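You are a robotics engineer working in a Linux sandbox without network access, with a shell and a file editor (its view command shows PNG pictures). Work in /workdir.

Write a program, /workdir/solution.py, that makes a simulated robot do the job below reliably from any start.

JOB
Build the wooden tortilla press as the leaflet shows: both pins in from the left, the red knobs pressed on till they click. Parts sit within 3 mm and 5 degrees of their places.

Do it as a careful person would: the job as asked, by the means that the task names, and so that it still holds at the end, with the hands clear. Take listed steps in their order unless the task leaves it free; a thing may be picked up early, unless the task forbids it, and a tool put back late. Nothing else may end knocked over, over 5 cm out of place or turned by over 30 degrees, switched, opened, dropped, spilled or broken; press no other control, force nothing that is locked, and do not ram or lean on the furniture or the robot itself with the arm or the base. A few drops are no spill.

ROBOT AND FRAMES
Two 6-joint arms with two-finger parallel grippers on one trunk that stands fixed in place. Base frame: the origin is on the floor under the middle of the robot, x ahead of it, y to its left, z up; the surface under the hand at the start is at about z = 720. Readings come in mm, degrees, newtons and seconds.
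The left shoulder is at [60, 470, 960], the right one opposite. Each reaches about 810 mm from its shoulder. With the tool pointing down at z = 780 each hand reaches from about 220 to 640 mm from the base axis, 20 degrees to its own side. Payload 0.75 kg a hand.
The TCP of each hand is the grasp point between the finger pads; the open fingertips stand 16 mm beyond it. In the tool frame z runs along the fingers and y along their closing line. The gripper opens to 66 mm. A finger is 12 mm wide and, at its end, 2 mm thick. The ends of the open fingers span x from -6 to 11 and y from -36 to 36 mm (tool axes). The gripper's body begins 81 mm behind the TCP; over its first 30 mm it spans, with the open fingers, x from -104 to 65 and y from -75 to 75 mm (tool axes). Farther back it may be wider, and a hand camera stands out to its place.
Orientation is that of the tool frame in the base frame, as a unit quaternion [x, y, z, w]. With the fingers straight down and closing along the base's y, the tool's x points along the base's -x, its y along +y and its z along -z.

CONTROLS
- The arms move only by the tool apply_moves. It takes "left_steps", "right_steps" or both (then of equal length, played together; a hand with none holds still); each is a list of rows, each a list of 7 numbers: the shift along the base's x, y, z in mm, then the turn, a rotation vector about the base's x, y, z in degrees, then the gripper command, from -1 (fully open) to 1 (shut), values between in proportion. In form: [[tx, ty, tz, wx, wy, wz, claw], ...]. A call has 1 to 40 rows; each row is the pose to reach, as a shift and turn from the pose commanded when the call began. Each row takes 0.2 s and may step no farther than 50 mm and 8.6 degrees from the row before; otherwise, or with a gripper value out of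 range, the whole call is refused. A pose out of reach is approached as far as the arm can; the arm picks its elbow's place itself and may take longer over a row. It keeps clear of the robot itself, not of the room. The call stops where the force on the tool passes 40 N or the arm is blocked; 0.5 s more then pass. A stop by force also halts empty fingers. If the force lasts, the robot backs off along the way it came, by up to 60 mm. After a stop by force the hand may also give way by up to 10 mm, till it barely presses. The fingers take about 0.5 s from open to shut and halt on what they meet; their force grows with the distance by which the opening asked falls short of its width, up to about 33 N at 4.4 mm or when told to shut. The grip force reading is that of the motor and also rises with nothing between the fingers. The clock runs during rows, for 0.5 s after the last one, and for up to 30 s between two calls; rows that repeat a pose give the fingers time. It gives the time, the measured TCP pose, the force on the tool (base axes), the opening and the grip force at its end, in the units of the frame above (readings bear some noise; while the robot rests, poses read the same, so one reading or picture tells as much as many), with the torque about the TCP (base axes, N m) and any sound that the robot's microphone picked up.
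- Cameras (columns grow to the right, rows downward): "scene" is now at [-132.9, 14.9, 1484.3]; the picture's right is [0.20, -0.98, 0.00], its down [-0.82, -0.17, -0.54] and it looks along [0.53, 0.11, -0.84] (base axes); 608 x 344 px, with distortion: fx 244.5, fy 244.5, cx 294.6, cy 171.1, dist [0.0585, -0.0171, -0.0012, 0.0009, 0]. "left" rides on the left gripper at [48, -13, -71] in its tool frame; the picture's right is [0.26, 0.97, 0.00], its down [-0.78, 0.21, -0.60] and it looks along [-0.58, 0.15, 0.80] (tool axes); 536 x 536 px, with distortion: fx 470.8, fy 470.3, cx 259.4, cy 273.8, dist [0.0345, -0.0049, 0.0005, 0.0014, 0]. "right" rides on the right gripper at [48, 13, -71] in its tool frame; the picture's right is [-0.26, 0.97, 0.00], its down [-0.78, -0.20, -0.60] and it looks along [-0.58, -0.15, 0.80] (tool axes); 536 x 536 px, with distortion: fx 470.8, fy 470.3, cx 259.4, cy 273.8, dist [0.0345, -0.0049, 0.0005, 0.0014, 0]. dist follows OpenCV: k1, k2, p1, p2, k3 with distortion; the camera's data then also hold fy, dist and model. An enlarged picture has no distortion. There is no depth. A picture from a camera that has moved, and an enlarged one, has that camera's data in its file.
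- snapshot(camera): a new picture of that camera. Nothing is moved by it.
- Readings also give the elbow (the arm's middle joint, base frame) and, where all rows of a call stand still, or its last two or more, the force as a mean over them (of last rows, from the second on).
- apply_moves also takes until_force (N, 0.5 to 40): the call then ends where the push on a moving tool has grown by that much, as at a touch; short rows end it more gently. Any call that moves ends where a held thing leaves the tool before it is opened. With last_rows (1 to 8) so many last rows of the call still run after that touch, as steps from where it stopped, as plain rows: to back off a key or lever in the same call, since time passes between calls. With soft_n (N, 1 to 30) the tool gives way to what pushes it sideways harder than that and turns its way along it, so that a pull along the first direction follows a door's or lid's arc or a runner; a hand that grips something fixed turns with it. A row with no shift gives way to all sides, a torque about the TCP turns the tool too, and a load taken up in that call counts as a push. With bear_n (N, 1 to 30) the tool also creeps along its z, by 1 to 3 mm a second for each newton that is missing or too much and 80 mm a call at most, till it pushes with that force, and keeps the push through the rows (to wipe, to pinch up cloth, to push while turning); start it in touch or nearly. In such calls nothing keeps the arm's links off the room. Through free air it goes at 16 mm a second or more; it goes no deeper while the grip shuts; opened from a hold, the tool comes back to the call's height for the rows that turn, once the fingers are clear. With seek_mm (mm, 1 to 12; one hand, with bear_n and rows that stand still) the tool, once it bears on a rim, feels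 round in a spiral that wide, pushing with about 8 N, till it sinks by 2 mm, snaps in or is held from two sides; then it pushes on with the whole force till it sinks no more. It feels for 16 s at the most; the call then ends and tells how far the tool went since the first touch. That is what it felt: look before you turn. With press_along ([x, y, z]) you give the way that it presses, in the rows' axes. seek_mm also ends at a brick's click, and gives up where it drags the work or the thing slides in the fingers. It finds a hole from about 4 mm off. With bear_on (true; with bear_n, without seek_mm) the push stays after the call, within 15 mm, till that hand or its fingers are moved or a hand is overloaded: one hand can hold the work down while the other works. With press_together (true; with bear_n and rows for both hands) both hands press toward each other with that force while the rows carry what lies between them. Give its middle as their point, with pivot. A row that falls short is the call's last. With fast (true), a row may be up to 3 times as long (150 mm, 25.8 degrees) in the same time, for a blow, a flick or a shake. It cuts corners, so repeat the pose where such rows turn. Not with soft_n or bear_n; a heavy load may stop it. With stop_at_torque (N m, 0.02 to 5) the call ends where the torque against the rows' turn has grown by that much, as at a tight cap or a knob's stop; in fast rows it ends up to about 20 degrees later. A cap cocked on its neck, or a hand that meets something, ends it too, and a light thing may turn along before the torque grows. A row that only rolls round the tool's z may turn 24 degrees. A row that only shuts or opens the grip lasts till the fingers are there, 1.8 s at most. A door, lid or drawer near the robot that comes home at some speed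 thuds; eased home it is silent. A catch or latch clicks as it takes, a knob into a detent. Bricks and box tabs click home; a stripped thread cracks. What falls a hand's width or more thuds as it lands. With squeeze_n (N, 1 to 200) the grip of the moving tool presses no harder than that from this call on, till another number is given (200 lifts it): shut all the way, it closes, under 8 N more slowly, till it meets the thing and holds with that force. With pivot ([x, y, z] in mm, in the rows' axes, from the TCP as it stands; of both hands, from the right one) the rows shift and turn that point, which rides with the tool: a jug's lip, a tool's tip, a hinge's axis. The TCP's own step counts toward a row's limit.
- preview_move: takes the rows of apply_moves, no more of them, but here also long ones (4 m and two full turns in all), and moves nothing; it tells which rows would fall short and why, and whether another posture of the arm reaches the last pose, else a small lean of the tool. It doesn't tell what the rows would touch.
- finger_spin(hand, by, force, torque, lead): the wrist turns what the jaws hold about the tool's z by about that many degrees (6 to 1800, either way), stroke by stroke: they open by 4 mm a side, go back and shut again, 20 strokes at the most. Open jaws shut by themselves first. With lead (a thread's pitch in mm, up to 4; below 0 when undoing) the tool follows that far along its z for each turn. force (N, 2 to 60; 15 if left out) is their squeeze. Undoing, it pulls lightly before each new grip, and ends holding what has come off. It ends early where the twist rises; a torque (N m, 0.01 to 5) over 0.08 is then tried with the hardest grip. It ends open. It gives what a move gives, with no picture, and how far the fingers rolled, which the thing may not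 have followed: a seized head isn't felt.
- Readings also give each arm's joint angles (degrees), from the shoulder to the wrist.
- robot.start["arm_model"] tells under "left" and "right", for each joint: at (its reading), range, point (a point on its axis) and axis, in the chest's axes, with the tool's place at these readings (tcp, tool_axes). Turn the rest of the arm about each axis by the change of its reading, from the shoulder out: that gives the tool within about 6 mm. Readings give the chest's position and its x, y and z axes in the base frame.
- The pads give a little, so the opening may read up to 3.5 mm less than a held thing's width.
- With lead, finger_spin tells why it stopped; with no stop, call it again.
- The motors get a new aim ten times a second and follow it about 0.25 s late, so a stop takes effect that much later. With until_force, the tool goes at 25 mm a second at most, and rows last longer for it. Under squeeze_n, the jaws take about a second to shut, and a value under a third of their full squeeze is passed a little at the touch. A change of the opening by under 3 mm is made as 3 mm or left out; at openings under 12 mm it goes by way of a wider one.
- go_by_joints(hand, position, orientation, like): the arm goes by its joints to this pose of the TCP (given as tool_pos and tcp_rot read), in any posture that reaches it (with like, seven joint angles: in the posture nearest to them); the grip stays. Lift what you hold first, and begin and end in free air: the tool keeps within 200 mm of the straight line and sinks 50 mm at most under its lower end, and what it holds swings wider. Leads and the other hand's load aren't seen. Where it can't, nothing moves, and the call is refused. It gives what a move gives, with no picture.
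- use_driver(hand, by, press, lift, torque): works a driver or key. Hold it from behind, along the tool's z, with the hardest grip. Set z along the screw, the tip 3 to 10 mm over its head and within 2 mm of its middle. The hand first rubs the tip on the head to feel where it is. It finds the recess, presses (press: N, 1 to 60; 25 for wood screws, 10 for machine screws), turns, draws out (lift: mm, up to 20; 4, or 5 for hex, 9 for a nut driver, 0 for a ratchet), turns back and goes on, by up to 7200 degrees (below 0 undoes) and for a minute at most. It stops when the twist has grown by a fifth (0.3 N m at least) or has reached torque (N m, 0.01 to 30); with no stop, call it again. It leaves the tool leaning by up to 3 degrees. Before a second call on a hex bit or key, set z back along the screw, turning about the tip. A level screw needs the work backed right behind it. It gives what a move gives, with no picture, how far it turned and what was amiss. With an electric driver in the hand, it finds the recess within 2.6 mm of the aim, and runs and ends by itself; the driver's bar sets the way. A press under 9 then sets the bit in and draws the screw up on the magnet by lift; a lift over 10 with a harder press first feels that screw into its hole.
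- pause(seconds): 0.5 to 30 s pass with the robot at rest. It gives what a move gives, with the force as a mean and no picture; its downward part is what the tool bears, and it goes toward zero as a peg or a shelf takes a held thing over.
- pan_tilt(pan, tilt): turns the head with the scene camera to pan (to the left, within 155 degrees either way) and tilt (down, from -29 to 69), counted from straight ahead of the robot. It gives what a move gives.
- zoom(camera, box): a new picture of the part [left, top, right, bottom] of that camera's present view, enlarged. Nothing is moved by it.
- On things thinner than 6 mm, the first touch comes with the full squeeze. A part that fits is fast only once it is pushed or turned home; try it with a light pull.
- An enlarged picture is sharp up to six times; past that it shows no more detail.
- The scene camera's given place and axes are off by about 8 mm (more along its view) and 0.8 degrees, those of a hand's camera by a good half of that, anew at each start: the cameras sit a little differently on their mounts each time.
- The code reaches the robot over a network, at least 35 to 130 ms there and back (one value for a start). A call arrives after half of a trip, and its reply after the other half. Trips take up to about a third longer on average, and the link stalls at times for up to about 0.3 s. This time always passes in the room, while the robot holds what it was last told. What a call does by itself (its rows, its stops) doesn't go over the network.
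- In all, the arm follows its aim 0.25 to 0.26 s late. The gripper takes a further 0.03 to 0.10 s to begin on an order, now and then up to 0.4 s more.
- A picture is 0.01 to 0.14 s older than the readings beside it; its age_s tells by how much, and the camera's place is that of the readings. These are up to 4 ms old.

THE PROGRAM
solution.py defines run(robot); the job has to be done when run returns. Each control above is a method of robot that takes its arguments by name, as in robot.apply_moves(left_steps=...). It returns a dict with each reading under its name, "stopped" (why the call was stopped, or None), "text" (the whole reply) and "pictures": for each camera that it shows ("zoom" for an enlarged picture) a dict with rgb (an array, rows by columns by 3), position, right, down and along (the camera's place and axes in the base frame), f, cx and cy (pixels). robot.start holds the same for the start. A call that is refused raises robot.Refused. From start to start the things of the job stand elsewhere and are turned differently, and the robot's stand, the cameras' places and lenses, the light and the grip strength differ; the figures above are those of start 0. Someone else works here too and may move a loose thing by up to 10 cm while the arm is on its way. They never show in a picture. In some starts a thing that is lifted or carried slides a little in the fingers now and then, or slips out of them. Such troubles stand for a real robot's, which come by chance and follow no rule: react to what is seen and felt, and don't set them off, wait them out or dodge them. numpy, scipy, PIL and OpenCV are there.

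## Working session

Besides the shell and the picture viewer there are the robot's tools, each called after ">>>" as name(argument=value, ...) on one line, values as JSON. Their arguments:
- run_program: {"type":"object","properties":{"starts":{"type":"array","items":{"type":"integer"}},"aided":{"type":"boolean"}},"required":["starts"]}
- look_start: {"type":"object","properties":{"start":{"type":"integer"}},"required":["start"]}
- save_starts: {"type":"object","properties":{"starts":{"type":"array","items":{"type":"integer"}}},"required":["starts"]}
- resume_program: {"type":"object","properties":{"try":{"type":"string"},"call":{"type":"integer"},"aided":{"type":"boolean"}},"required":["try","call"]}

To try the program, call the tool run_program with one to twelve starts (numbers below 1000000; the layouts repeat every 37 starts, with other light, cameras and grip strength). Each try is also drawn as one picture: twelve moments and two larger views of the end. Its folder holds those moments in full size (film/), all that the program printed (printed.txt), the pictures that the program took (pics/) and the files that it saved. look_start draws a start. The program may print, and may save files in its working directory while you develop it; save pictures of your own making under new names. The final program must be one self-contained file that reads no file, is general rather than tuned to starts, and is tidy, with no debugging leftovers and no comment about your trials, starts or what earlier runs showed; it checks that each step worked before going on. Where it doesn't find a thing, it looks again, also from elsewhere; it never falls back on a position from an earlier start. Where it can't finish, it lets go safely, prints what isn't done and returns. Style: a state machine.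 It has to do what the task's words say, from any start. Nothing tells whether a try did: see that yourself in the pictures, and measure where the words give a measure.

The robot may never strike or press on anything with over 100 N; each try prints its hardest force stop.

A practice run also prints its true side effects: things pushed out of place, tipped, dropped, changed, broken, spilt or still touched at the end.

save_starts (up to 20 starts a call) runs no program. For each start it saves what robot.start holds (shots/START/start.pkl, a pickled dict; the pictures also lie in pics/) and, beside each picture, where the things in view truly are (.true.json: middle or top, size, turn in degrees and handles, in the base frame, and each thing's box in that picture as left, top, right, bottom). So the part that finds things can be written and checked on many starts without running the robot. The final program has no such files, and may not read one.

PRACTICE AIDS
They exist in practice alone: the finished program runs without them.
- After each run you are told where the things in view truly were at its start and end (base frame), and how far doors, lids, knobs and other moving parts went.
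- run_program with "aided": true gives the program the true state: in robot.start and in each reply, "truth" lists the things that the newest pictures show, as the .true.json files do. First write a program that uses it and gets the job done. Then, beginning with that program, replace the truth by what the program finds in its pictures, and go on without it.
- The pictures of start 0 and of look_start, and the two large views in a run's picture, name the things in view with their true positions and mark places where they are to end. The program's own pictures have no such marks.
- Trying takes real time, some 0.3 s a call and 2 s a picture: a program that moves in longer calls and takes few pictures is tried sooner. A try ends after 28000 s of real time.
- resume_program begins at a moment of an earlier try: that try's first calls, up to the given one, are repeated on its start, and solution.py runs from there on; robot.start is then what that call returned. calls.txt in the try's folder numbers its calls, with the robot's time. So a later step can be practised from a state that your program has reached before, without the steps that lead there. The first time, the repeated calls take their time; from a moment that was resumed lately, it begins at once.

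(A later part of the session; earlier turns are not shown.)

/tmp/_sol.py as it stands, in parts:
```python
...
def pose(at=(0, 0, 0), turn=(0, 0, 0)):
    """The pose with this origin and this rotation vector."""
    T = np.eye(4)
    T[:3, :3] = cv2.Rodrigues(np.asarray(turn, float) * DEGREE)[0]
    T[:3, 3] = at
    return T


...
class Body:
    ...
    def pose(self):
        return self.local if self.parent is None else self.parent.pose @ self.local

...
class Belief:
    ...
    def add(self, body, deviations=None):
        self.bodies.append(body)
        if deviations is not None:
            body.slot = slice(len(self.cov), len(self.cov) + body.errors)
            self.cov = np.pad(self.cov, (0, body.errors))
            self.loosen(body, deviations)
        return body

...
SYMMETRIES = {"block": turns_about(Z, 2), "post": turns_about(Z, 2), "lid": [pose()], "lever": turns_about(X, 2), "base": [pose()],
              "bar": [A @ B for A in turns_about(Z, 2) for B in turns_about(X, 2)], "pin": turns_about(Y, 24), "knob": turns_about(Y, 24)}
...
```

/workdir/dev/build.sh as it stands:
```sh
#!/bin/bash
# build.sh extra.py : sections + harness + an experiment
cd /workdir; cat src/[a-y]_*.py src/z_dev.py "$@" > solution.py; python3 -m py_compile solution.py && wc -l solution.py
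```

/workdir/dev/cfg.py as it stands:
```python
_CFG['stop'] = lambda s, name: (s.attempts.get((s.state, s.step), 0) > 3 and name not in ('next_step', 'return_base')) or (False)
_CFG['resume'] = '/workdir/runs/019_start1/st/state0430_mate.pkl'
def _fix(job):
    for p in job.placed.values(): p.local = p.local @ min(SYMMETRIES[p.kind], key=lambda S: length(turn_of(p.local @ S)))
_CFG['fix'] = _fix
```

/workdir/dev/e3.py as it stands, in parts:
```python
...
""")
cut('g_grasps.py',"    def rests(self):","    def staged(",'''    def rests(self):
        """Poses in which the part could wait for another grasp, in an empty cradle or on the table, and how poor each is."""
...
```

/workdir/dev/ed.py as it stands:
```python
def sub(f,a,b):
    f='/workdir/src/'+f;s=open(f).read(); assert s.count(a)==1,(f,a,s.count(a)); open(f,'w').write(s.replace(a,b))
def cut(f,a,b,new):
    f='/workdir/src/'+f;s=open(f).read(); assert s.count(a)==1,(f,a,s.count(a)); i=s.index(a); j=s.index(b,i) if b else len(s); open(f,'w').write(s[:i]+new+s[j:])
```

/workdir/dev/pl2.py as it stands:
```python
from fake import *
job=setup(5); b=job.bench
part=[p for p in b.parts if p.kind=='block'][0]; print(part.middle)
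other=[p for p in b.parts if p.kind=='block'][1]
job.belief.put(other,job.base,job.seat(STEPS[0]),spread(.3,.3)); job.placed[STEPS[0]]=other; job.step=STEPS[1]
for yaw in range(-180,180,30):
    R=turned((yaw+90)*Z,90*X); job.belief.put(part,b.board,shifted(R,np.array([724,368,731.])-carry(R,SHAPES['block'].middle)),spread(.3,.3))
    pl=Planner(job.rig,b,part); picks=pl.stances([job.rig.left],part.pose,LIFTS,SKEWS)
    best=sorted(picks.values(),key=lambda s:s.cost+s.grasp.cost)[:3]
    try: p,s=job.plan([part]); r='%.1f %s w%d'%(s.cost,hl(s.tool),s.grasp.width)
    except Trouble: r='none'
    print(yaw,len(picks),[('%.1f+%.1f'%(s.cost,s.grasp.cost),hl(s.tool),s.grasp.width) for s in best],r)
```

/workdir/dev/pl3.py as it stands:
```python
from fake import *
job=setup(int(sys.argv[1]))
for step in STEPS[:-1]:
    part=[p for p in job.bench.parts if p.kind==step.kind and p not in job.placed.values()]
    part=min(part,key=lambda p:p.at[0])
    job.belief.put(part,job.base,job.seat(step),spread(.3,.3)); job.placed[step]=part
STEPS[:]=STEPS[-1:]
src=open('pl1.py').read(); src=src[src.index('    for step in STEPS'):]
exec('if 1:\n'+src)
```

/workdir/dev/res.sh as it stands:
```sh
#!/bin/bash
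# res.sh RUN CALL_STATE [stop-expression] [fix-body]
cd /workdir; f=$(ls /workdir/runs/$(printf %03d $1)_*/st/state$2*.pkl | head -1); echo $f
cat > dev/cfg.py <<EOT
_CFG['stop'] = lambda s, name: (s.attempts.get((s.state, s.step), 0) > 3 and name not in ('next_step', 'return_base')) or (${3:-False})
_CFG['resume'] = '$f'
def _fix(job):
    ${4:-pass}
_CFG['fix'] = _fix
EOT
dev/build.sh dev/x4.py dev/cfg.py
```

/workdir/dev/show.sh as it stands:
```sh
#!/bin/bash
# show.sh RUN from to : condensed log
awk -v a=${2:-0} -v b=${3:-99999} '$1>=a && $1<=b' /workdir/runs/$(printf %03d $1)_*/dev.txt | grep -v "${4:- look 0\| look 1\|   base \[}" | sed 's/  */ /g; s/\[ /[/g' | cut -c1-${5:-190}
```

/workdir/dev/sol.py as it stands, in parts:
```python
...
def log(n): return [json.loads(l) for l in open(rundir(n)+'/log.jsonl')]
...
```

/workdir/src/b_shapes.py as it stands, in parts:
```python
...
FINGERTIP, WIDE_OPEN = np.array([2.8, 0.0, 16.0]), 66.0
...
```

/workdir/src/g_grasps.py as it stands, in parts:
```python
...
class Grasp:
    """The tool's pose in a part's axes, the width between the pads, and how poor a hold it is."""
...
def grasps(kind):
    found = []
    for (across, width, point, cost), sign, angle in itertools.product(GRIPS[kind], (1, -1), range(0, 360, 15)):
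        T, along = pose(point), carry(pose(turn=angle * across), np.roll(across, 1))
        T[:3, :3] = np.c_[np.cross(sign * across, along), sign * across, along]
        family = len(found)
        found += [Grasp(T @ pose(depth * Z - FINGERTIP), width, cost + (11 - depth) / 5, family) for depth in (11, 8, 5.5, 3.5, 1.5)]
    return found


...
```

```bash
cd /workdir/dev; cat > e4.py <<'E'
from ed import *
sub('g_grasps.py',"""    found = []
    for (across""","""    found, seen = [], set()
    for (across""")
sub('g_grasps.py',"""        family = len(found)
        found += [Grasp(T @ pose(depth * Z - FINGERTIP), width, cost + (11 - depth) / 5, family) for depth in (11, 8, 5.5, 3.5, 1.5)]
""","""        family = min(tuple((S @ T).round(2).ravel()) for S in SYMMETRIES[kind])
        if family not in seen:
            seen.add(family)
            found += [Grasp(T @ pose(depth * Z - FINGERTIP), width, cost + (11 - depth) / 5, family) for depth in (11, 8, 5.5, 3.5, 1.5)]
""")
E
python3 e4.py; (time python3 pl3.py 1) 2>&1 & time python3 pl2.py; wait
```

```text
lever knob         r pick 3.2+3.9 h   0 l 45 open 33 w19 at [ 625. -125.  743.] ASIDE tip [  0. -10.   2.] cpu 8.8
lever knob         r pick 3.0+1.9 h  90 l 15 open 36 w22 at [ 545. -125.  743.] place 0.5 h  72 l 16 open 36 tip [  0. -10.   1.] cpu 17.2

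real	0m18.013s
user	0m17.771s
sys	0m0.068s
[724. 368. 731.]
-180 7 [('2.0+1.9', 'h   0 l 30', 32), ('2.4+1.5', 'h   0 l 30', 32), ('3.6+1.1', 'h   0 l 30', 32)] 2.4 h   0 l 30 w32
-150 3 [('8.3+1.9', 'h  11 l 31', 32), ('8.6+1.9', 'h  11 l 31', 32), ('9.0+1.9', 'h  16 l 46', 32)] 9.8 h  30 l 45 w32
-120 11 [('5.1+4.1', 'h -30 l 45', 58), ('5.0+4.5', 'h -30 l 45', 58), ('4.9+4.9', 'h -30 l 45', 58)] 6.3 h -30 l 30 w58
-90 7 [('4.9+4.1', 'h  -0 l 30', 58), ('4.8+4.5', 'h  -0 l 30', 58), ('4.5+4.9', 'h  -0 l 30', 58)] 4.9 h  -0 l 30 w58
-60 3 [('9.8+4.9', 'h  16 l 46', 58), ('10.0+4.9', 'h  11 l 31', 58), ('10.2+4.9', 'h  11 l 31', 58)] 10.2 h  11 l 31 w58
-30 10 [('4.3+1.9', 'h -30 l 45', 32), ('4.8+1.5', 'h -30 l 45', 32), ('4.9+1.5', 'h -30 l 45', 32)] 4.3 h -30 l 45 w32
0 1 [('9.6+1.9', 'h  14 l 46', 32)] 9.6 h  14 l 46 w32
30 1 [('9.6+1.9', 'h  16 l 46', 32)] 9.6 h  16 l 46 w32
60 11 [('5.1+4.1', 'h -30 l 45', 58), ('5.0+4.5', 'h -30 l 45', 58), ('4.9+4.9', 'h -30 l 45', 58)] 6.3 h -30 l 30 w58
90 7 [('5.0+4.1', 'h  -0 l 30', 58), ('4.8+4.5', 'h  -0 l 30', 58), ('4.6+4.9', 'h  -0 l 30', 58)] 5.0 h  -0 l 30 w58
120 6 [('9.3+1.9', 'h -46 l 46', 32), ('9.5+1.9', 'h -46 l 46', 32), ('10.3+1.9', 'h -41 l 31', 32)] 9.3 h -46 l 46 w32
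150 11 [('2.7+1.9', 'h -30 l 30', 32), ('3.1+1.5', 'h -30 l 30', 32), ('3.2+1.9', 'h -30 l 30', 32)] 3.4 h -30 l 45 w32
real	0m56.031s
user	1m13.712s
sys	0m0.120s
```

```bash
cd /workdir; dev/res.sh 19 0430_mate "" "for p in job.placed.values(): p.local = p.local @ min(SYMMETRIES[p.kind], key=lambda S: length(turn_of(p.local @ S)))"
```

```text
/workdir/runs/019_start1/st/state0430_mate.pkl
2417 solution.py
```

>>> resume_program(try="019_start1", call=430)

```text
start 1: the program ran to its end; ended at 1078 s after 279 calls; force stops 3, the hardest at 40 N; side effects: none; picture: runs/023_start1/film.png
truly, at the start (base frame, mm): hinge block middle [732.0, 252.0, 749.0], turned -5.0 degrees; hinge block middle [619.0, 305.0, 758.0], turned -90.0 degrees; lever post middle [551.0, 305.0, 776.0], turned -90.0 degrees; lever post middle [492.0, 264.0, 776.0], turned 70.0 degrees; press lid middle [586.0, -320.0, 753.0], turned -90.0 degrees; pressure bar middle [614.0, 436.0, 736.0], turned -104.0 degrees; press lever middle [586.0, -185.0, 741.0], turned -90.0 degrees; steel pin middle [625.0, 194.0, 745.0], turned -2.0 degrees; steel pin middle [545.0, 194.0, 745.0], turned -2.0 degrees; red knob middle [625.0, -125.0, 743.0], turned -94.0 degrees; red knob middle [545.0, -125.0, 743.0], turned -93.0 degrees; press base middle [585.0, 10.0, 743.0], turned -90.0 degrees; tortilla press board middle [585.0, 10.0, 733.0], turned -90.0 degrees
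truly, at the end (base frame, mm): hinge block middle [548.0, 36.0, 794.0], turned -93.0 degrees; hinge block middle [545.0, -28.0, 793.0], turned -93.0 degrees; lever post middle [345.0, -14.0, 783.0], turned -93.0 degrees; lever post middle [348.0, 41.0, 784.0], turned 87.0 degrees; press lid middle [462.0, 9.0, 791.0], turned -92.0 degrees; pressure bar middle [433.0, 9.0, 808.0], turned -92.0 degrees; press lever middle [442.0, 9.0, 828.0], turned -93.0 degrees; steel pin middle [545.0, 7.0, 806.0], turned 174.0 degrees; red knob middle [339.0, -40.0, 813.0], turned 177.0 degrees; red knob middle [542.0, -48.0, 805.0], turned 0.0 degrees; press base middle [452.0, 9.0, 751.0], turned -93.0 degrees; tortilla press board middle [584.0, 11.0, 733.0], turned -90.0 degrees
return_base (lever knob): the left hand met something
return_base (lever knob): the right hand met something
return_base (lever knob): the left hand met something
drawing back: the left hand met something
return_base (lever knob): the left hand met something on its way
return_base (lever knob): the left hand met something on its way
return_base (lever knob): the left hand met something on its way
return_base (lever knob): the left hand met something on its way
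report (lever knob): the left hand met something on its way
report (lever knob): the left hand met something on its way
report (lever knob): the left hand met something on its way
```

```bash
cd /workdir; dev/show.sh 23 455 9999 " look 0\|   base \[\| press 1 calls" 200 | head -150
```

```text
 455 637 watch True nose [2.4 -0.2 13.8] ang 2.3 sd [0.4 0.3 0.7 0.4 0.3 0.1] F [-4.9 -5.8 13.4] gap 23.3
 460 647 watch True nose [1.3 -1. 13.4] ang 5.0 sd [0.4 0.3 0.7 0.4 0.2 0.1] F [-9.1 -19.2 7. ] gap 23.3
 463 651 settle r 3 calls miss [-0.5 -0.8 -3.6] ang 1.5 F [8. 21.5 -7.4]
 466 655 press 3 calls r miss [0.8 0.1 -2. ] F [-5.9 -13.5 7.6]
 468 655 watch True nose [0.5 0. 0.4] ang 0.7 sd [0.8 0.3 1.3 0.5 0.7 0.2] F [-5.9 -13.5 7.6] gap 23.3
 469 657 grip r 38 -> 38.3
 474 659 released [1.3 -1.1 65.4] [0. 0. -0.7]
 474 659 ===== next_step lever 1 cpu 7
 474 659 placed lever [1.3 -1.1 65.4] [0. 0. -0.7] misfit [-0.3 0.5 0.7]
 474 659 ===== pick lever pin 1 cpu 7
 474 659 plan pin [627.6 193.2 743. ] left cost 1.4+1.9 z [0.22, -0.5, -0.84] open 36 tip [0. 7.2 -1.3]
 475 671 travel r [326.9 -470. 977.5] miss 3.7 1.6 q [0. -17. 121. -0. 75. 2.]
 476 677 travel l [614.5 260.7 762. ] miss 10.2 1.4 q [12. 50. 73. 38. 46. -104.]
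 482 683 settle l 4 calls miss [-0.2 -0.6 -0.6] ang 0.9 F [5.4 -1.2 -8.6]
 485 687 settle l 2 calls miss [-0.9 -0. 0.1] ang 0.2 F [-21.4 6.1 5. ]
 486 688 grip l 0 -> 20.7
 487 691 ===== mate lever pin 1 cpu 12
 489 691 watch True nose [355.8 178.9 -67. ] ang 2.9 sd [0.5 0.3 0.6 0.3 0.7 0.2] F [-2.4 -0.2 -9.3] gap 20.7
 490 699 travel r [271.8 -51.6 860.6] miss 7.5 1.2 q [43. 23. 119. 87. 48. -11.]
 497 706 settle r 3 calls miss [-0.7 -0.2 -0.3] ang 0.4 F [-1.1 -3. 1.7]
 502 709 press 2 calls r miss [1.3 0.7 0.3] F [-8.8 -7.8 5.7]
 503 714 travel l [265.3 180. 812.3] miss 2.3 0.2 q [38. 12. 133. 57. 36. -93.]
 503 714 settle l 0 calls miss [0.5 -1.5 -1.5] ang 0.2 F [3.5 -0.3 5.3]
 505 714 watch True nose [0.1 126.5 2.8] ang 0.1 sd [0.2 0.3 0.4 0.3 0.7 0.2] F [3.5 -0.3 5.3] gap 20.7
 508 719 settle l 3 calls miss [-1. -0.6 0.1] ang 0.5 F [3.6 -1.3 5.6]
 510 719 watch True nose [0.7 103.7 0.1] ang 0.3 sd [0.2 0.2 0.4 0.3 0.7 0.1] F [3.6 -1.3 5.6] gap 20.7
 515 726 settle l 5 calls miss [-0.3 0.1 -0.6] ang 0.4 F [-0.1 1.9 -10.6]
 518 730 press 2 calls l miss [0.9 0.4 0.1] F [-2.7 5.4 -4. ]
 521 731 watch True nose [0.7 80.6 1.3] ang 1.2 sd [0.3 0.3 0.5 0.3 0.7 0.2] F [-9.5 9.4 3.7] gap 20.7
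 526 739 press 2 calls l miss [-0.3 0.6 -0.2] F [-2. 2.7 -1.7]
 528 739 watch True nose [0.5 51.5 0.9] ang 1.0 sd [0.3 0.3 0.8 0.4 0.7 0.2] F [-2. 2.7 -1.7] gap 20.7
 534 746 watch True nose [-0.4 18.9 0.3] ang 0.9 sd [0.5 0.3 1.1 0.6 0.8 0.3] F [-8. 10.6 2.6] gap 20.7
 538 750 watch True nose [0.2 0.1 -0.9] ang 1.0 sd [0.5 0.3 0.9 0.5 0.8 0.3] F [-7.8 11.4 4. ] gap 20.7
 539 752 grip l 30 -> 30.8
 542 754 released [-100.9 43.3 64.8] [-0.3 -0. 0.3]
 543 757 ===== next_step lever pin 1 cpu 22
 543 757 placed lever pin [-100.9 43.3 64.8] [-0.3 -0. 0.3] misfit [0.8 0.4 0.5]
 543 757 ===== pick lever knob 1 cpu 22
 543 757 plan knob [627.8 -125.6 740. ] right cost 3.4+3.9 z [0.71, -0.03, -0.71] open 33 tip [0. -9.5 1.5]
 544 772 travel l [328.3 468.5 977.6] miss 3.9 1.5 q [-0. -16. 119. -0. 76. 2.]
 545 778 travel r [603.3 -122.8 762.1] miss 2.2 1.3 q [42. 54. 70. -57. 34. 86.]
 548 780 settle r 1 calls miss [-0.8 -1.5 0.5] ang 0.4 F [15.2 12.8 -9.3]
 558 792 settle r 9 calls miss [1.3 -1. 0.7] ang 1.0 F [3.5 3.2 -8.2]
 559 794 grip r 0 -> 18.3
 560 796 ===== mate lever knob 1 cpu 32
 562 796 watch True nose [344.5 -88.8 -67.7] ang 2.4 sd [0.7 0.4 0.5 0.5 2.3 0.6] F [18.1 14.8 -10.7] gap 18.3
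 562 796 ===== set_aside lever knob 1 cpu 33
 563 804 travel r [546.6 -125.3 777.7] miss 1.3 0.4 q [38. 52. 59. -11. 58. 45.]
 563 804 settle r 0 calls miss [0.8 0.7 0.8] ang 0.4 F [1.4 1.9 -9.5]
 565 804 watch True nose [267. -84.1 -55.8] ang 2.0 sd [0.7 0.7 0.7 0.5 2.1 0.5] F [1.4 1.9 -9.5] gap 18.3
 567 807 settle r 2 calls miss [1.1 0. 0.6] ang 0.4 F [-6.7 -5.3 4.4]
 569 807 watch True nose [264.1 -83.3 -86.1] ang 1.9 sd [0.8 0.7 0.7 0.5 2.1 0.5] F [-6.7 -5.3 4.4] gap 18.3
 571 810 press 2 calls r miss [0. 1. -3.2] F [-19.4 -17.5 10.2]
 572 812 grip r 33 -> 33.2
 575 814 released [164. -127. -30.3] [2.2 170.1 -1.2]
 575 814 ===== next_step lever knob 1 cpu 39
 575 814 placed lever pin [-101. 43.2 64.8] [-0.3 -0. 0.4] misfit [0.7 0.4 0.5]
 575 814 ===== pick lever knob 2 cpu 39
 575 814 plan knob [547.3 -124.8 739.6] right cost 3.2+1.9 z [-0.0, 0.49, -0.87] open 36 tip [0. -9.2 -1.3]
 576 823 travel r [547.1 -144.1 769.7] miss 2.6 0.5 q [24. 51. 69. 34. 53. 96.]
 583 830 settle r 5 calls miss [-0.7 -0.2 -1.3] ang 1.3 F [23.1 10.4 -8.6]
 586 834 settle r 2 calls miss [-1. -0.1 0.2] ang 0.3 F [22.4 11.4 -10.1]
 587 835 grip r 0 -> 20.7
 588 838 ===== mate lever knob 2 cpu 43
 590 838 watch True nose [272.1 -81. -51.1] ang 2.3 sd [0.4 0.2 0.5 0.8 0.7 0.5] F [20. 10.1 -8.9] gap 20.7
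 591 846 travel l [269.8 69.8 853.3] miss 2.9 0.2 q [41. 23. 122. 89. 51. -15.]
 599 854 settle l 4 calls miss [0.2 -0.4 1. ] ang 0.2 F [0.6 -0.5 -10.8]
 604 861 travel r [273.2 -81.4 810.9] miss 1.5 0.7 q [49. 22. 115. 49. 37. 101.]
 606 863 settle r 2 calls miss [-0.7 -0.4 -0.1] ang 0.6 F [-0.5 0.3 5.5]
 609 863 watch True nose [0.7 -32.7 0.6] ang 0.7 sd [0.2 0.2 0.3 0.5 0.7 0.4] F [-0.5 0.3 5.5] gap 20.7
 610 865 settle r 1 calls miss [0.4 1.4 0.3] ang 0.4 F [-8.2 -11.1 3.2]
 613 865 watch True nose [-0.2 -15.9 -0.2] ang 0.2 sd [0.2 0.2 0.2 0.4 0.7 0.3] F [-8.2 -11.1 3.2] gap 20.7
 613 865 settle r 0 calls miss [0.1 0.9 0.2] ang 0.3 F [-8.2 -11.1 3.2]
 617 868 watch True nose [0.6 -4. 1.1] ang 1.1 sd [0.2 0.2 0.3 0.7 0.7 0.4] F [-9.1 -11.5 3.5] gap 20.7
 619 871 SOUND heard: snap
 621 874 grip r 36 -> 35.6
 625 876 released [-100.1 -45.3 65.1] [1.1 -0.7 0.2]
 626 880 ===== next_step lever knob 2 cpu 52
 626 880 placed lever knob [-100.1 -45.3 65.1] [1.1 -0.7 0.2] misfit [-0.6 0.4 1.1]
 626 880 ===== return_base lever knob 1 cpu 52
 626 880 placed right hinge block [100.5 -31.3 0.5] [0.5 -0.5 0.4] misfit [0.5 0.7 0.8]
 626 880 placed left hinge block [100.6 31.6 0.4] [0.5 -0.5 1. ] misfit [0.4 0.8 1.2]
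 626 880 placed right lever post [-100.1 -27.8 1.2] [1.5 0. -0.7] misfit [1.1 0.2 1.6]
 626 880 placed left lever post [-100. 27.1 1.5] [1.7 0. 0.2] misfit [1.4 0.1 1.7]
 626 880 placed lid [15.8 0. 0.6] [0. 0.1 -0. ] misfit [0.2 0.3 0.1]
 626 880 placed hinge pin [99.8 42.5 27.7] [0.4 1.1 -0.6] misfit [0. 2.3 0.7]
 626 880 placed hinge knob [100.7 -43.3 27.2] [0.2 -0.9 2.1] misfit [-1.4 1.9 2.1]
 626 880 placed pressure bar [-10.1 -0.8 45.7] [-0.2 0. 0. ] misfit [-0.2 1.1 0.2]
 626 880 placed lever [0.4 -1.9 65.1] [-0.1 0.1 -0.1] misfit [-0.4 0.7 0.2]
 626 880 placed lever pin [-100.7 41.3 65.2] [-0. 0. 0.1] misfit [-1.2 0.5 0.1]
 626 880 placed lever knob [-100.1 -45.3 65.1] [1.1 -0.7 0.2] misfit [-0.6 0.4 1.1]
 627 885 travel l [327.3 468.4 977.5] miss 3.8 0.8 q [0. -15. 119. -0. 77. 2.]
 628 890 travel r [328.6 -472.3 977.4] miss 4.1 1.2 q [0. -16. 120. -1. 76. 2.]
 630 903 travel l [236.1 80.4 776.6] miss 2.9 0.3 q [60. 25. 114. 24. 32. -122.]
 631 912 travel r [240.4 -76.9 777.7] miss 1.5 0.6 q [56. 25. 116. 39. 30. 55.]
 635 915 settle l 0 calls miss [1.6 0.6 -0.1] ang 0.2 F [-6.8 9.3 7.3]
 637 918 settle r 1 calls miss [-1.6 0.2 -0.3] ang 0.4 F [0.5 0.7 -6.3]
 642 921 press 2 calls l miss [0.9 0.2 0.1] F [-7.8 9.1 0.1] r miss [1.2 0.2 -0.6] F [-11.1 -10.9 6.8]
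 644 925 press 2 calls l miss [-2. 0.4 -0.6] F [-10.6 11.1 5.7] r miss [-1.7 -1.7 -1.5] F [-11.1 -6.5 6.3]
 648 930 press 3 calls l miss [-1.4 0.9 0.4] F [3.5 -9.5 -7.2] r miss [-1.3 -1.3 -0.4] F [-0.9 5.4 0.6]
 653 944 ===== return_base lever knob 2 cpu 68
 653 944 placed right hinge block [100.6 -31.3 0.8] [0.9 -0.6 0.4] misfit [0.8 0.8 1.1]
 653 944 placed left hinge block [100.8 31.5 0.5] [0.3 -0.6 0.9] misfit [0.5 0.9 1.1]
 653 944 placed right lever post [-100.2 -27.9 1.1] [0.4 -0. -0.4] misfit [1.1 0.3 0.6]
 653 944 placed left lever post [-100. 27.2 1.2] [1.5 -0.1 -0. ] misfit [1.2 0.1 1.5]
 653 944 placed lid [15.4 -0.1 0.6] [-0. 0.1 -0. ] misfit [-0. 0.8 0.1]
 653 944 placed hinge pin [99.8 42.5 27.7] [0.5 1.1 -0.7] misfit [0. 2.5 0.8]
 653 944 placed hinge knob [100.4 -43.3 27.1] [0.1 -0.9 2. ] misfit [-1.4 1.8 2. ]
 653 944 placed pressure bar [-10.2 -0.8 45.6] [-0. -0. 0.1] misfit [-0.3 0.9 0.1]
 653 944 placed lever [-0. -1.7 65. ] [-0.1 0.1 -0.1] misfit [-0.3 0.8 0.2]
 653 944 placed lever pin [-100.8 42.2 65.1] [0. 0.1 0. ] misfit [-0.3 0.6 0. ]
 653 944 placed lever knob [-100.8 -44.2 64.8] [0.9 -0.5 -0.3] misfit [-0.8 0.2 1. ]
 654 952 travel l [329.6 470.1 979.2] miss 5.6 1.2 q [0. -15. 119. -1. 77. 3.]
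 655 957 travel r [327.2 -471. 977.7] miss 3.8 1.6 q [1. -17. 120. -1. 75. 2.]
 657 966 travel l [327.8 92.3 776.5] miss 3.6 0.4 q [69. 32. 106. -50. 41. 4.]
 658 975 travel r [339.1 -82.3 778.8] miss 25.5 2.9 q [67. 34. 101. -46. 45. 75.]
 662 978 STOP stopped in row 6 (left hand): the force on the tool passed its limit at 40 N (the readings are from after the stop) (hand on the other arm); the comma
 662 978 TROUBLE the left hand met something
 663 980 ===== return_base lever knob 3 cpu 75
 663 980 placed right hinge block [100.5 -31.3 0.7] [1.2 -0.8 0.4] misfit [0.7 0.9 1.5]
 663 980 placed left hinge block [100.7 31.5 0.5] [0.1 -0.6 0.8] misfit [0.5 0.9 1. ]
 663 980 placed right lever post [-100.2 -27.9 1. ] [-0.2 -0.1 -0.4] misfit [1. 0.5 0.4]
 663 980 placed left lever post [-100.1 27.2 1.2] [1.4 -0.1 -0. ] misfit [1.2 0.1 1.4]
 663 980 placed lid [15.2 0. 0.6] [-0. 0.1 0. ] misfit [0. 0.9 0.1]
 663 980 placed hinge pin [99.7 42.7 27.6] [0.5 1.1 -0.7] misfit [0.2 2.5 0.9]
 663 980 placed hinge knob [100.3 -43.2 27. ] [0.2 -0.9 2. ] misfit [-1.3 1.8 2. ]
 663 980 placed pressure bar [-10.3 -0.7 45.6] [0.2 -0.1 0.2] misfit [-0.2 0.9 0.3]
 663 980 placed lever [0.2 -1.6 65. ] [-0.1 0. -0.1] misfit [-0.3 0.7 0.2]
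 663 980 placed lever pin [-100.8 42.2 65. ] [0. 0.1 -0. ] misfit [-0.3 0.7 0. ]
 663 980 placed lever knob [-100.8 -44.3 64.7] [0.9 -0.5 -0.3] misfit [-0.7 0.2 1. ]
 664 986 travel l [331.6 464.6 983.5] miss 11.8 1.3 q [2. -15. 117. -2. 78. 6.]
 665 992 travel r [345.7 -494.7 965.2] miss 31.6 4.2 q [-2. -10. 117. -4. 75. 0.]
 667 1001 travel l [330.6 89.6 788.4] miss 9.2 1.0 q [68. 30. 106. -49. 41. 3.]
 669 1015 travel r [337.2 -79. 783.4] miss 19.8 6.3 q [67. 30. 110. -60. 33. 34.]
 678 1024 settle l 5 calls miss [0.2 -0.1 0.5] ang 1.5 F [0.3 -0.4 -9.3]
 679 1026 STOP stopped in row 7 (right hand): the force on the tool passed its limit at 40 N (the readings are from after the stop) (hand on the other arm); the comm
 680 1027 TROUBLE the right hand met something
 682 1033 ===== return_base lever knob 4 cpu 83
 682 1033 placed right hinge block [100.5 -31.3 0.6] [1.2 -1.1 0.4] misfit [0.6 0.9 1.7]
 682 1033 placed left hinge block [100.7 31.5 0.5] [-0.1 -0.7 0.6] misfit [0.5 0.9 1. ]
 682 1033 placed right lever post [-100.2 -27.9 1.1] [0.1 0. -0.4] misfit [1.1 0.5 0.4]
 682 1033 placed left lever post [-100.1 27.2 1.2] [1.6 -0. -0. ] misfit [1.2 0.1 1.6]
 682 1033 placed lid [15.1 0.1 0.6] [-0. 0.1 0.1] misfit [0.1 0.9 0.2]
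 682 1033 placed hinge pin [99.7 42.8 27.6] [0.5 1.1 -0.7] misfit [0.3 2.4 0.9]
 682 1033 placed hinge knob [100.3 -43.1 26.9] [0.2 -0.9 2. ] misfit [-1.3 1.8 2. ]
 682 1033 placed pressure bar [-10.4 -0.6 45.6] [0.4 -0.1 0.2] misfit [-0.2 0.8 0.4]
 682 1033 placed lever [0.3 -1.4 65. ] [-0.1 0. -0. ] misfit [-0.3 0.6 0.1]
 682 1033 placed lever pin [-100.8 42.4 64.9] [0.1 0.1 0. ] misfit [-0.1 0.9 0.1]
 682 1033 placed lever knob [-100.8 -44.1 64.6] [0.9 -0.5 -0.3] misfit [-0.7 0.2 1. ]
 683 1038 travel l [341.1 486.4 976. ] miss 21.6 1.1 q [-3. -12. 116. -0. 77. -2.]
```

View /workdir/runs/023_start1/film.png

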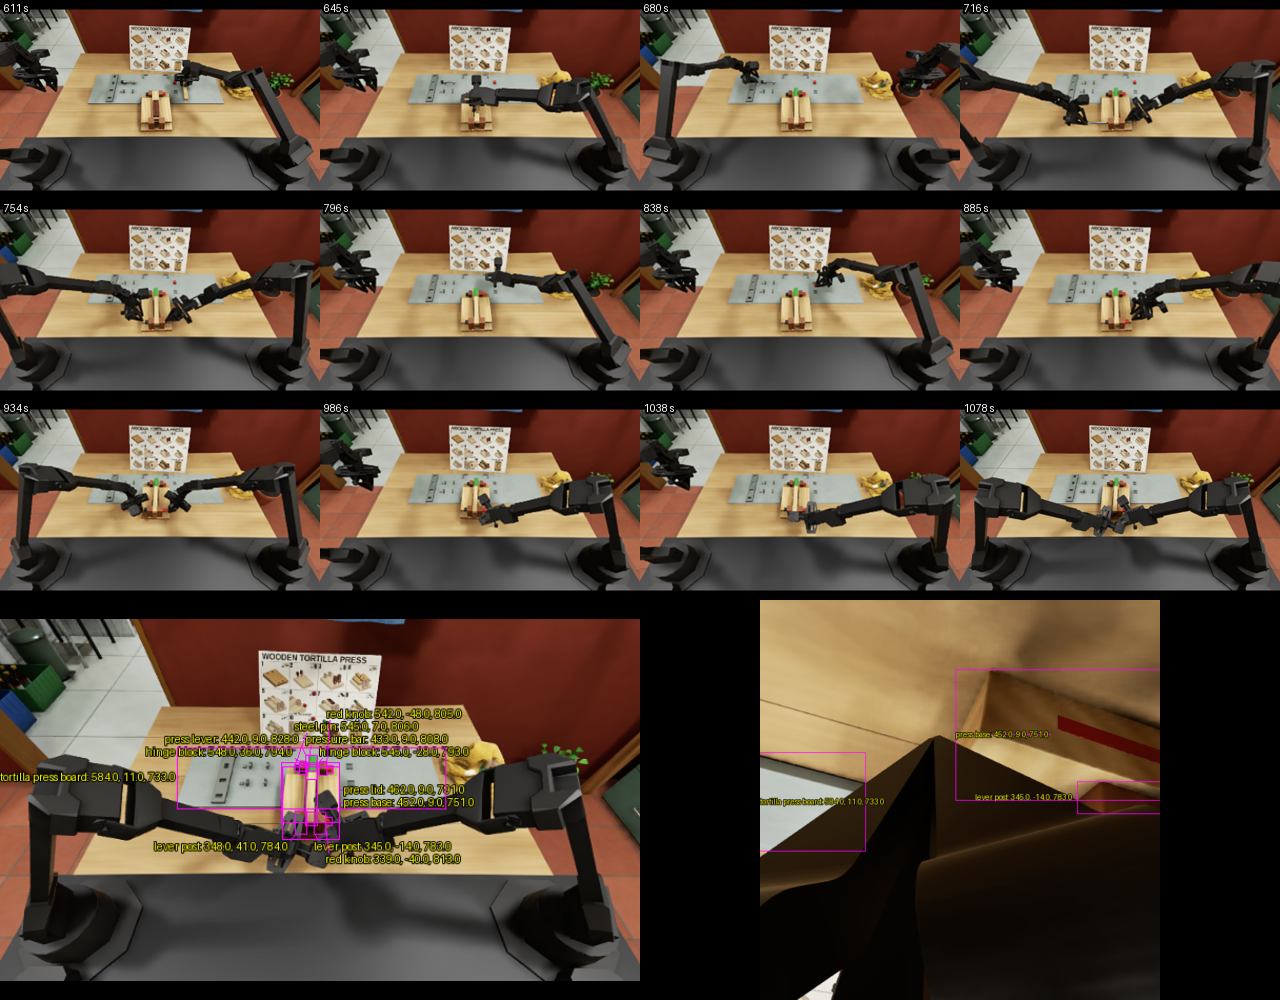

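```bash
cd /workdir; dev/show.sh 23 628 662 " placed" 220; dev/show.sh 23 683 999 " placed\| look\| base" 200; dev/show.sh 23 436 460 " look\| base" 200
```

```text
 628 890 travel r [328.6 -472.3 977.4] miss 4.1 1.2 q [0. -16. 120. -1. 76. 2.]
 629 890 look 0629_035 board 0.93 base 0.92 lid 0.94 lever 0.94 knob 0.87 knob 0.84 bar 1.00 post 0.99 post 0.88 block 0.94 block 0.99 pin 0.78 pin 0.80 | l 0.0/0.0 r 0.0/0.0 cpu 0.3
 629 890 base [-210.3 -3.7 28.6] [-0.1 -5.2 1.7] ends [[-327.1, -7.4, -10.3], [-88.3, -0.0, 11.6]]
 630 903 travel l [236.1 80.4 776.6] miss 2.9 0.3 q [60. 25. 114. 24. 32. -122.]
 631 912 travel r [240.4 -76.9 777.7] miss 1.5 0.6 q [56. 25. 116. 39. 30. 55.]
 634 912 look 0634_036 board 0.91 base 0.91 lid 0.86 lever 0.92 knob 0.88 bar 0.99 post 0.84 post 0.93 pin 0.86 | l 1.6/0.2 r 0.6/0.5 cpu 0.6
 634 912 base [-210.1 -3.7 28.6] [-0.1 -5.2 1.8] ends [[-327.0, -7.5, -10.2], [-88.1, 0.1, 11.7]]
 635 915 settle l 0 calls miss [1.6 0.6 -0.1] ang 0.2 F [-6.8 9.3 7.3]
 637 918 settle r 1 calls miss [-1.6 0.2 -0.3] ang 0.4 F [0.5 0.7 -6.3]
 640 918 look 0640_037 board 0.92 base 0.92 lid 0.89 lever 0.92 knob 0.83 bar 1.00 post 0.86 post 0.97 pin 0.83 | l 0.6/0.2 r 0.1/0.1 cpu 0.5
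 640 918 base [-210.1 -3.7 28.6] [-0.2 -5.2 1.8] ends [[-327.0, -7.5, -10.1], [-88.1, 0.0, 11.6]]
 642 921 press 2 calls l miss [0.9 0.2 0.1] F [-7.8 9.1 0.1] r miss [1.2 0.2 -0.6] F [-11.1 -10.9 6.8]
 644 925 press 2 calls l miss [-2. 0.4 -0.6] F [-10.6 11.1 5.7] r miss [-1.7 -1.7 -1.5] F [-11.1 -6.5 6.3]
 645 925 look 0645_038 board 0.93 base 0.92 lid 0.93 lever 0.90 knob 0.89 knob 0.84 bar 1.00 post 0.91 post 0.92 block 0.98 block 0.99 pin 0.84 pin 0.79 | l 0.1/0.0 r 0.1/0.0 cpu 0.3
 645 925 base [-186.4 -1.9 28.5] [-0.2 -5.9 0.2] ends [[-302.8, -2.4, -11.7], [-64.1, -1.6, 13.1]]
 648 930 press 3 calls l miss [-1.4 0.9 0.4] F [3.5 -9.5 -7.2] r miss [-1.3 -1.3 -0.4] F [-0.9 5.4 0.6]
 649 930 look 0649_039 board 0.91 base 0.91 lid 0.90 lever 0.87 knob 0.90 knob 0.85 bar 0.96 post 0.97 post 0.85 block 0.98 block 0.94 pin 0.86 pin 0.80 | l 0.1/0.0 r 0.0/0.0 cpu 0.3
 649 930 base [-153. -0.9 30.8] [-0.1 -7.3 -0.2] ends [[-268.5, -0.5, -12.2], [-30.4, -1.4, 18.2]]
 650 934 press 1 calls l miss [-3.6 -0.8 -0.7] F [-12.1 10. 3.9] r miss [-0.6 0.7 0.5] F [-14.5 -11.5 5.2]
 651 934 look 0651_040 board 0.62 base 0.54 lid 0.52 lever 0.75 knob 0.21 knob 0.04 bar 0.72 post 0.55 post 0.60 block 0.27 block 0.39 pin 0.09 pin 0.11 | l 0.0/0.0 r 0.0/0.0 cpu 0.7
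 651 934 look 0651_041 board 0.53 base 0.41 lid 0.25 lever 0.34 knob 0.09 knob 0.09 bar 0.71 post 0.56 post 0.60 block 0.17 block 0.19 pin 0.14 pin 0.07 | l 0.0/0.0 r 0.0/0.0 cpu 0.5
 651 934 look 0651_042 board 0.61 base 0.53 lid 0.52 lever 0.71 knob 0.21 knob 0.05 bar 0.72 post 0.58 post 0.61 block 0.20 block 0.38 pin 0.09 pin 0.25 | l 0.0/0.0 r 0.0/0.0 cpu 0.7
 651 934 look 0651_043 board 0.49 base 0.40 lid 0.49 lever 0.35 knob 0.82 knob 0.39 bar 0.54 post 0.26 post 0.45 block 0.40 block 0.42 pin 0.31 pin 0.59 | l 0.0/0.0 r 0.0/0.0 cpu 0.4
 651 934 look 0651_044 board 0.71 base 0.66 lid 0.57 lever 0.85 knob 0.61 knob 0.68 bar 0.96 post 0.64 post 0.66 block 0.52 block 0.74 pin 0.56 pin 0.57 | l 0.0/0.0 r 0.0/0.0 cpu 0.2
 651 934 look 0651_045 board 0.73 base 0.69 lid 0.72 lever 0.77 knob 0.90 knob 0.45 bar 0.88 post 0.56 post 0.39 block 0.72 block 0.81 pin 0.57 pin 0.92 | l 0.0/0.0 r 0.0/0.0 cpu 0.3
 651 934 look 0651_046 board 0.80 base 0.76 lid 0.81 lever 0.79 knob 0.90 knob 0.64 bar 0.87 post 0.71 post 0.60 block 0.75 block 0.92 pin 0.59 pin 0.87 | l 0.0/0.0 r 0.0/0.0 cpu 0.3
 651 934 look 0651_047 board 0.69 base 0.60 lid 0.50 lever 0.71 knob 0.18 knob 0.15 bar 0.82 post 0.76 post 0.55 block 0.45 block 0.24 pin 0.47 pin 0.13 | l 0.0/0.0 r 0.0/0.0 cpu 0.5
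 651 934 base [-138.3 -1.9 37.5] [0.1 -10.2 -2.6] ends [[-251.3, 3.5, -11.3], [-15.4, -7.4, 31.3]]
 653 944 ===== return_base lever knob 2 cpu 68
 654 952 travel l [329.6 470.1 979.2] miss 5.6 1.2 q [0. -15. 119. -1. 77. 3.]
 655 957 travel r [327.2 -471. 977.7] miss 3.8 1.6 q [1. -17. 120. -1. 75. 2.]
 656 957 look 0656_048 board 0.91 base 0.91 lid 0.95 lever 0.89 knob 0.91 knob 0.87 bar 0.99 post 0.85 post 0.89 block 0.82 block 0.99 pin 0.80 pin 0.81 | l 0.0/0.0 r 0.0/0.0 cpu 0.3
 656 957 base [-134.2 -2. 35.9] [-0.1 -8.1 -2.5] ends [[-248.9, 3.0, -8.7], [-11.5, -7.4, 25.1]]
 657 966 travel l [327.8 92.3 776.5] miss 3.6 0.4 q [69. 32. 106. -50. 41. 4.]
 658 975 travel r [339.1 -82.3 778.8] miss 25.5 2.9 q [67. 34. 101. -46. 45. 75.]
 661 975 look 0661_049 board 0.91 base 0.90 lid 0.82 lever 0.94 knob 0.68 bar 0.99 post 0.88 post 0.90 pin 0.68 | l 1.6/0.4 r 1.2/0.2 cpu 0.6
 661 975 base [-133.8 -2. 35.9] [-0.2 -8.1 -2.5] ends [[-248.6, 2.9, -8.7], [-11.2, -7.3, 25.1]]
 662 978 STOP stopped in row 6 (left hand): the force on the tool passed its limit at 40 N (the readings are from after the stop) (hand on the other arm); the comma
 662 978 TROUBLE the left hand met something
 683 1038 travel l [341.1 486.4 976. ] miss 21.6 1.1 q [-3. -12. 116. -0. 77. -2.]
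 684 1045 travel r [327.5 -464.6 978.1] miss 6.9 1.3 q [1. -17. 120. 0. 76. 2.]
 686 1054 travel l [331.5 105.9 773.1] miss 15.3 2.5 q [68. 32. 107. -50. 42. 2.]
 687 1063 travel r [332.5 -76.9 773.6] miss 18.0 2.5 q [68. 35. 100. -46. 44. 75.]
 691 1065 STOP stopped in row 6 (left hand): the force on the tool passed its limit at 40 N (the readings are from after the stop) (hand on the other arm); the comma
 691 1065 TROUBLE the left hand met something
 693 1068 ===== return_base lever knob 5 cpu 90
 695 1070 ! travel the left hand met something on its way
 695 1070 TROUBLE the left hand met something on its way
 695 1070 ===== return_base lever knob 6 cpu 90
 697 1072 ! travel the left hand met something on its way
 697 1072 TROUBLE the left hand met something on its way
 697 1072 ===== return_base lever knob 7 cpu 90
 699 1074 ! travel the left hand met something on its way
 699 1074 TROUBLE the left hand met something on its way
 699 1074 ===== return_base lever knob 8 cpu 90
 701 1076 ! travel the left hand met something on its way
 701 1076 TROUBLE the left hand met something on its way
 701 1076 ===== report lever knob 1 cpu 90
 702 1076 ! travel the left hand met something on its way
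 702 1076 TROUBLE the left hand met something on its way
 702 1076 ===== report lever knob 2 cpu 90
 703 1077 ! travel the left hand met something on its way
 703 1077 TROUBLE the left hand met something on its way
 703 1077 ===== report lever knob 3 cpu 90
 704 1078 ! travel the left hand met something on its way
 704 1078 TROUBLE the left hand met something on its way
 704 1078 ===== report lever knob 4 cpu 90
 704 1078 stopped by request
 437 621 settle r 2 calls miss [-0.1 -0.5 0.2] ang 0.3 F [4.1 5.7 5.2]
 439 621 watch True nose [-0.1 0.4 32.7] ang 0.5 sd [0.4 0.2 0.6 0.4 0.2 0.1] F [4.1 5.7 5.2] gap 23.3
 440 623 settle r 1 calls miss [0.2 0.3 0.8] ang 0.5 F [-4.9 -10.3 3. ]
 441 625 press 1 calls r miss [0.2 1.5 1.2] F [-3.9 -7.9 4.8]
 443 625 watch True nose [-2.5 -1.7 28.9] ang 6.2 sd [0.4 0.3 0.7 0.4 0.2 0.1] F [-3.9 -7.9 4.8] gap 23.3
 446 629 settle r 3 calls miss [2. 1.3 0.3] ang 0.9 F [-7.1 -14.9 3.3]
 448 632 press 2 calls r miss [-1.1 -0.8 -5.5] F [-5.1 -7.8 14. ]
 450 632 watch True nose [1.1 -0.3 7.7] ang 1.5 sd [0.4 0.3 0.7 0.4 0.2 0.1] F [-5.1 -7.8 14. ] gap 23.3
 453 637 press 2 calls r miss [-0.7 -0.6 -4.7] F [-4.9 -5.8 13.4]
 455 637 watch True nose [2.4 -0.2 13.8] ang 2.3 sd [0.4 0.3 0.7 0.4 0.3 0.1] F [-4.9 -5.8 13.4] gap 23.3
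 458 647 press 1 calls r miss [0.9 3.3 0.4] F [-9.1 -19.2 7. ]
 460 647 watch True nose [1.3 -1. 13.4] ang 5.0 sd [0.4 0.3 0.7 0.4 0.2 0.1] F [-9.1 -19.2 7. ] gap 23.3
```

```bash
cd /workdir/dev; python3 - <<'E'
from sol import *
for side in ('left','right'):
    L=np.array([r['arms'][side]['lead'] for run in (17,18,19,20,22,23) for r in log(run) if not (run==23 and r['n']>657)])
    print(side); 
    for j in range(6): print(' ',j,np.percentile(L[:,j,0],[0,2,50,98,100]),np.percentile(L[:,j,1],[0,2,50,98,100]))
for r in log(23):
    if r['n'] in (658,662,665,695,696,702): print(r['n'],r['name'],r['stopped'],np.array(r['arms']['right']['lead']).round(1).tolist(),r['left_contact_force'],r['right_contact_force'])
E
sed -n '655,666p;692,697p' ../runs/023_start1/calls.txt | cut -c1-250; ls ../runs/023_start1; tail -5 ../runs/023_start1/calls.txt | cut -c1-300
```

```text
left
  0 [-0.23 -0.23 -0.12  0.09  0.14] [0.05 0.08 0.2  0.44 0.45]
  1 [-3.55 -3.34 -1.99 -1.59 -1.57] [-1.02 -0.72 -0.09  0.25  0.25]
  2 [-1.15 -0.87 -0.4  -0.07 -0.05] [-0.2  -0.14  0.23  0.52  0.64]
  3 [-0.7  -0.52 -0.11  0.38  0.38] [-0.11  0.14  0.37  0.93  0.93]
  4 [-0.74 -0.59 -0.26 -0.13 -0.13] [-0.24 -0.22 -0.    0.31  0.34]
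  5 [-0.64 -0.64 -0.23  0.02  0.17] [-0.07 -0.07  0.22  0.57  0.64]
right
  0 [-0.34 -0.31 -0.1   0.54  0.57] [0.08 0.08 0.29 0.86 0.87]
  1 [-4.1  -4.1  -2.76 -1.49 -1.42] [-1.34 -1.3  -0.75  0.16  0.16]
  2 [-2.11 -1.96 -0.32  0.63  0.67] [-1.42 -0.88  0.15  1.15  1.29]
  3 [-1.25 -1.12 -0.7   0.37  0.53] [-0.74 -0.67 -0.11  0.99  1.03]
  4 [-1.15 -1.06 -0.33  0.82  0.95] [-0.52 -0.49  0.08  1.34  1.44]
  5 [-0.54 -0.51 -0.04  0.52  0.64] [0.11 0.11 0.69 1.19 1.33]
658 apply_moves None [[-0.2, 0.3], [-2.0, -0.4], [-0.4, -0.0], [-0.7, -0.5], [-0.5, 0.2], [0.4, 1.2]] [-6.2, 17.0, 0.9] [1.5, -34.7, 11.7]
662 apply_moves stopped in row 6 (left hand): the force on the tool passed its limit at 40 N (the readings are from after the stop) (hand on the other arm); the commanded pose is now the measured one [[0.1, 1.2], [-2.0, -0.4], [-0.8, -0.1], [-0.6, -0.5], [-0.9, 0.1], [0.4, 1.2]] [2.0, -5.1, -5.0] [-1.0, -3.2, -1.0]
665 apply_moves None [[0.1, 1.2], [-2.0, -0.4], [-0.8, -0.1], [-0.6, -0.5], [-0.9, 0.1], [0.4, 1.2]] [9.9, -1.8, 0.3] [14.5, 0.6, -0.4]
695 go_by_joints None [[0.3, 2.0], [-1.6, 0.2], [-1.2, 0.0], [-0.0, 0.1], [-1.1, 0.2], [0.3, 0.8]] [-1.6, 2.9, 6.1] [-1.6, -5.1, 0.3]
696 apply_moves None [[0.3, 2.0], [-1.6, 0.2], [-1.2, 0.0], [-0.0, 0.1], [-1.1, 0.2], [0.3, 0.8]] [4.7, -13.1, -9.5] [-2.2, -4.3, 0.0]
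702 apply_moves None [[0.3, 2.0], [-1.6, 0.2], [-1.2, 0.0], [-0.0, 0.1], [-1.1, 0.2], [0.3, 0.8]] [3.1, -7.6, -8.8] [-0.7, -1.7, -0.5]
655 956.6 s apply_moves
656 956.6 s zoom
657 965.7 s apply_moves
658 975.0 s apply_moves
659 975.1 s zoom
660 975.1 s zoom
661 975.1 s zoom
662 977.6 s apply_moves
663 980.4 s apply_moves
664 986.4 s apply_moves
665 992.5 s apply_moves
666 992.5 s zoom
692 1067.4 s apply_moves
693 1068.2 s go_by_joints
694 1069.4 s apply_moves
695 1070.2 s go_by_joints
696 1071.1 s apply_moves
697 1071.9 s go_by_joints
calls.txt
dev.txt
film
film.png
log.jsonl
ov
pics
printed.txt
solution.py
st
700 1074.7 s apply_moves
701 1075.5 s go_by_joints
702 1076.5 s apply_moves
703 1077.3 s apply_moves
704 1078.2 s apply_moves
```

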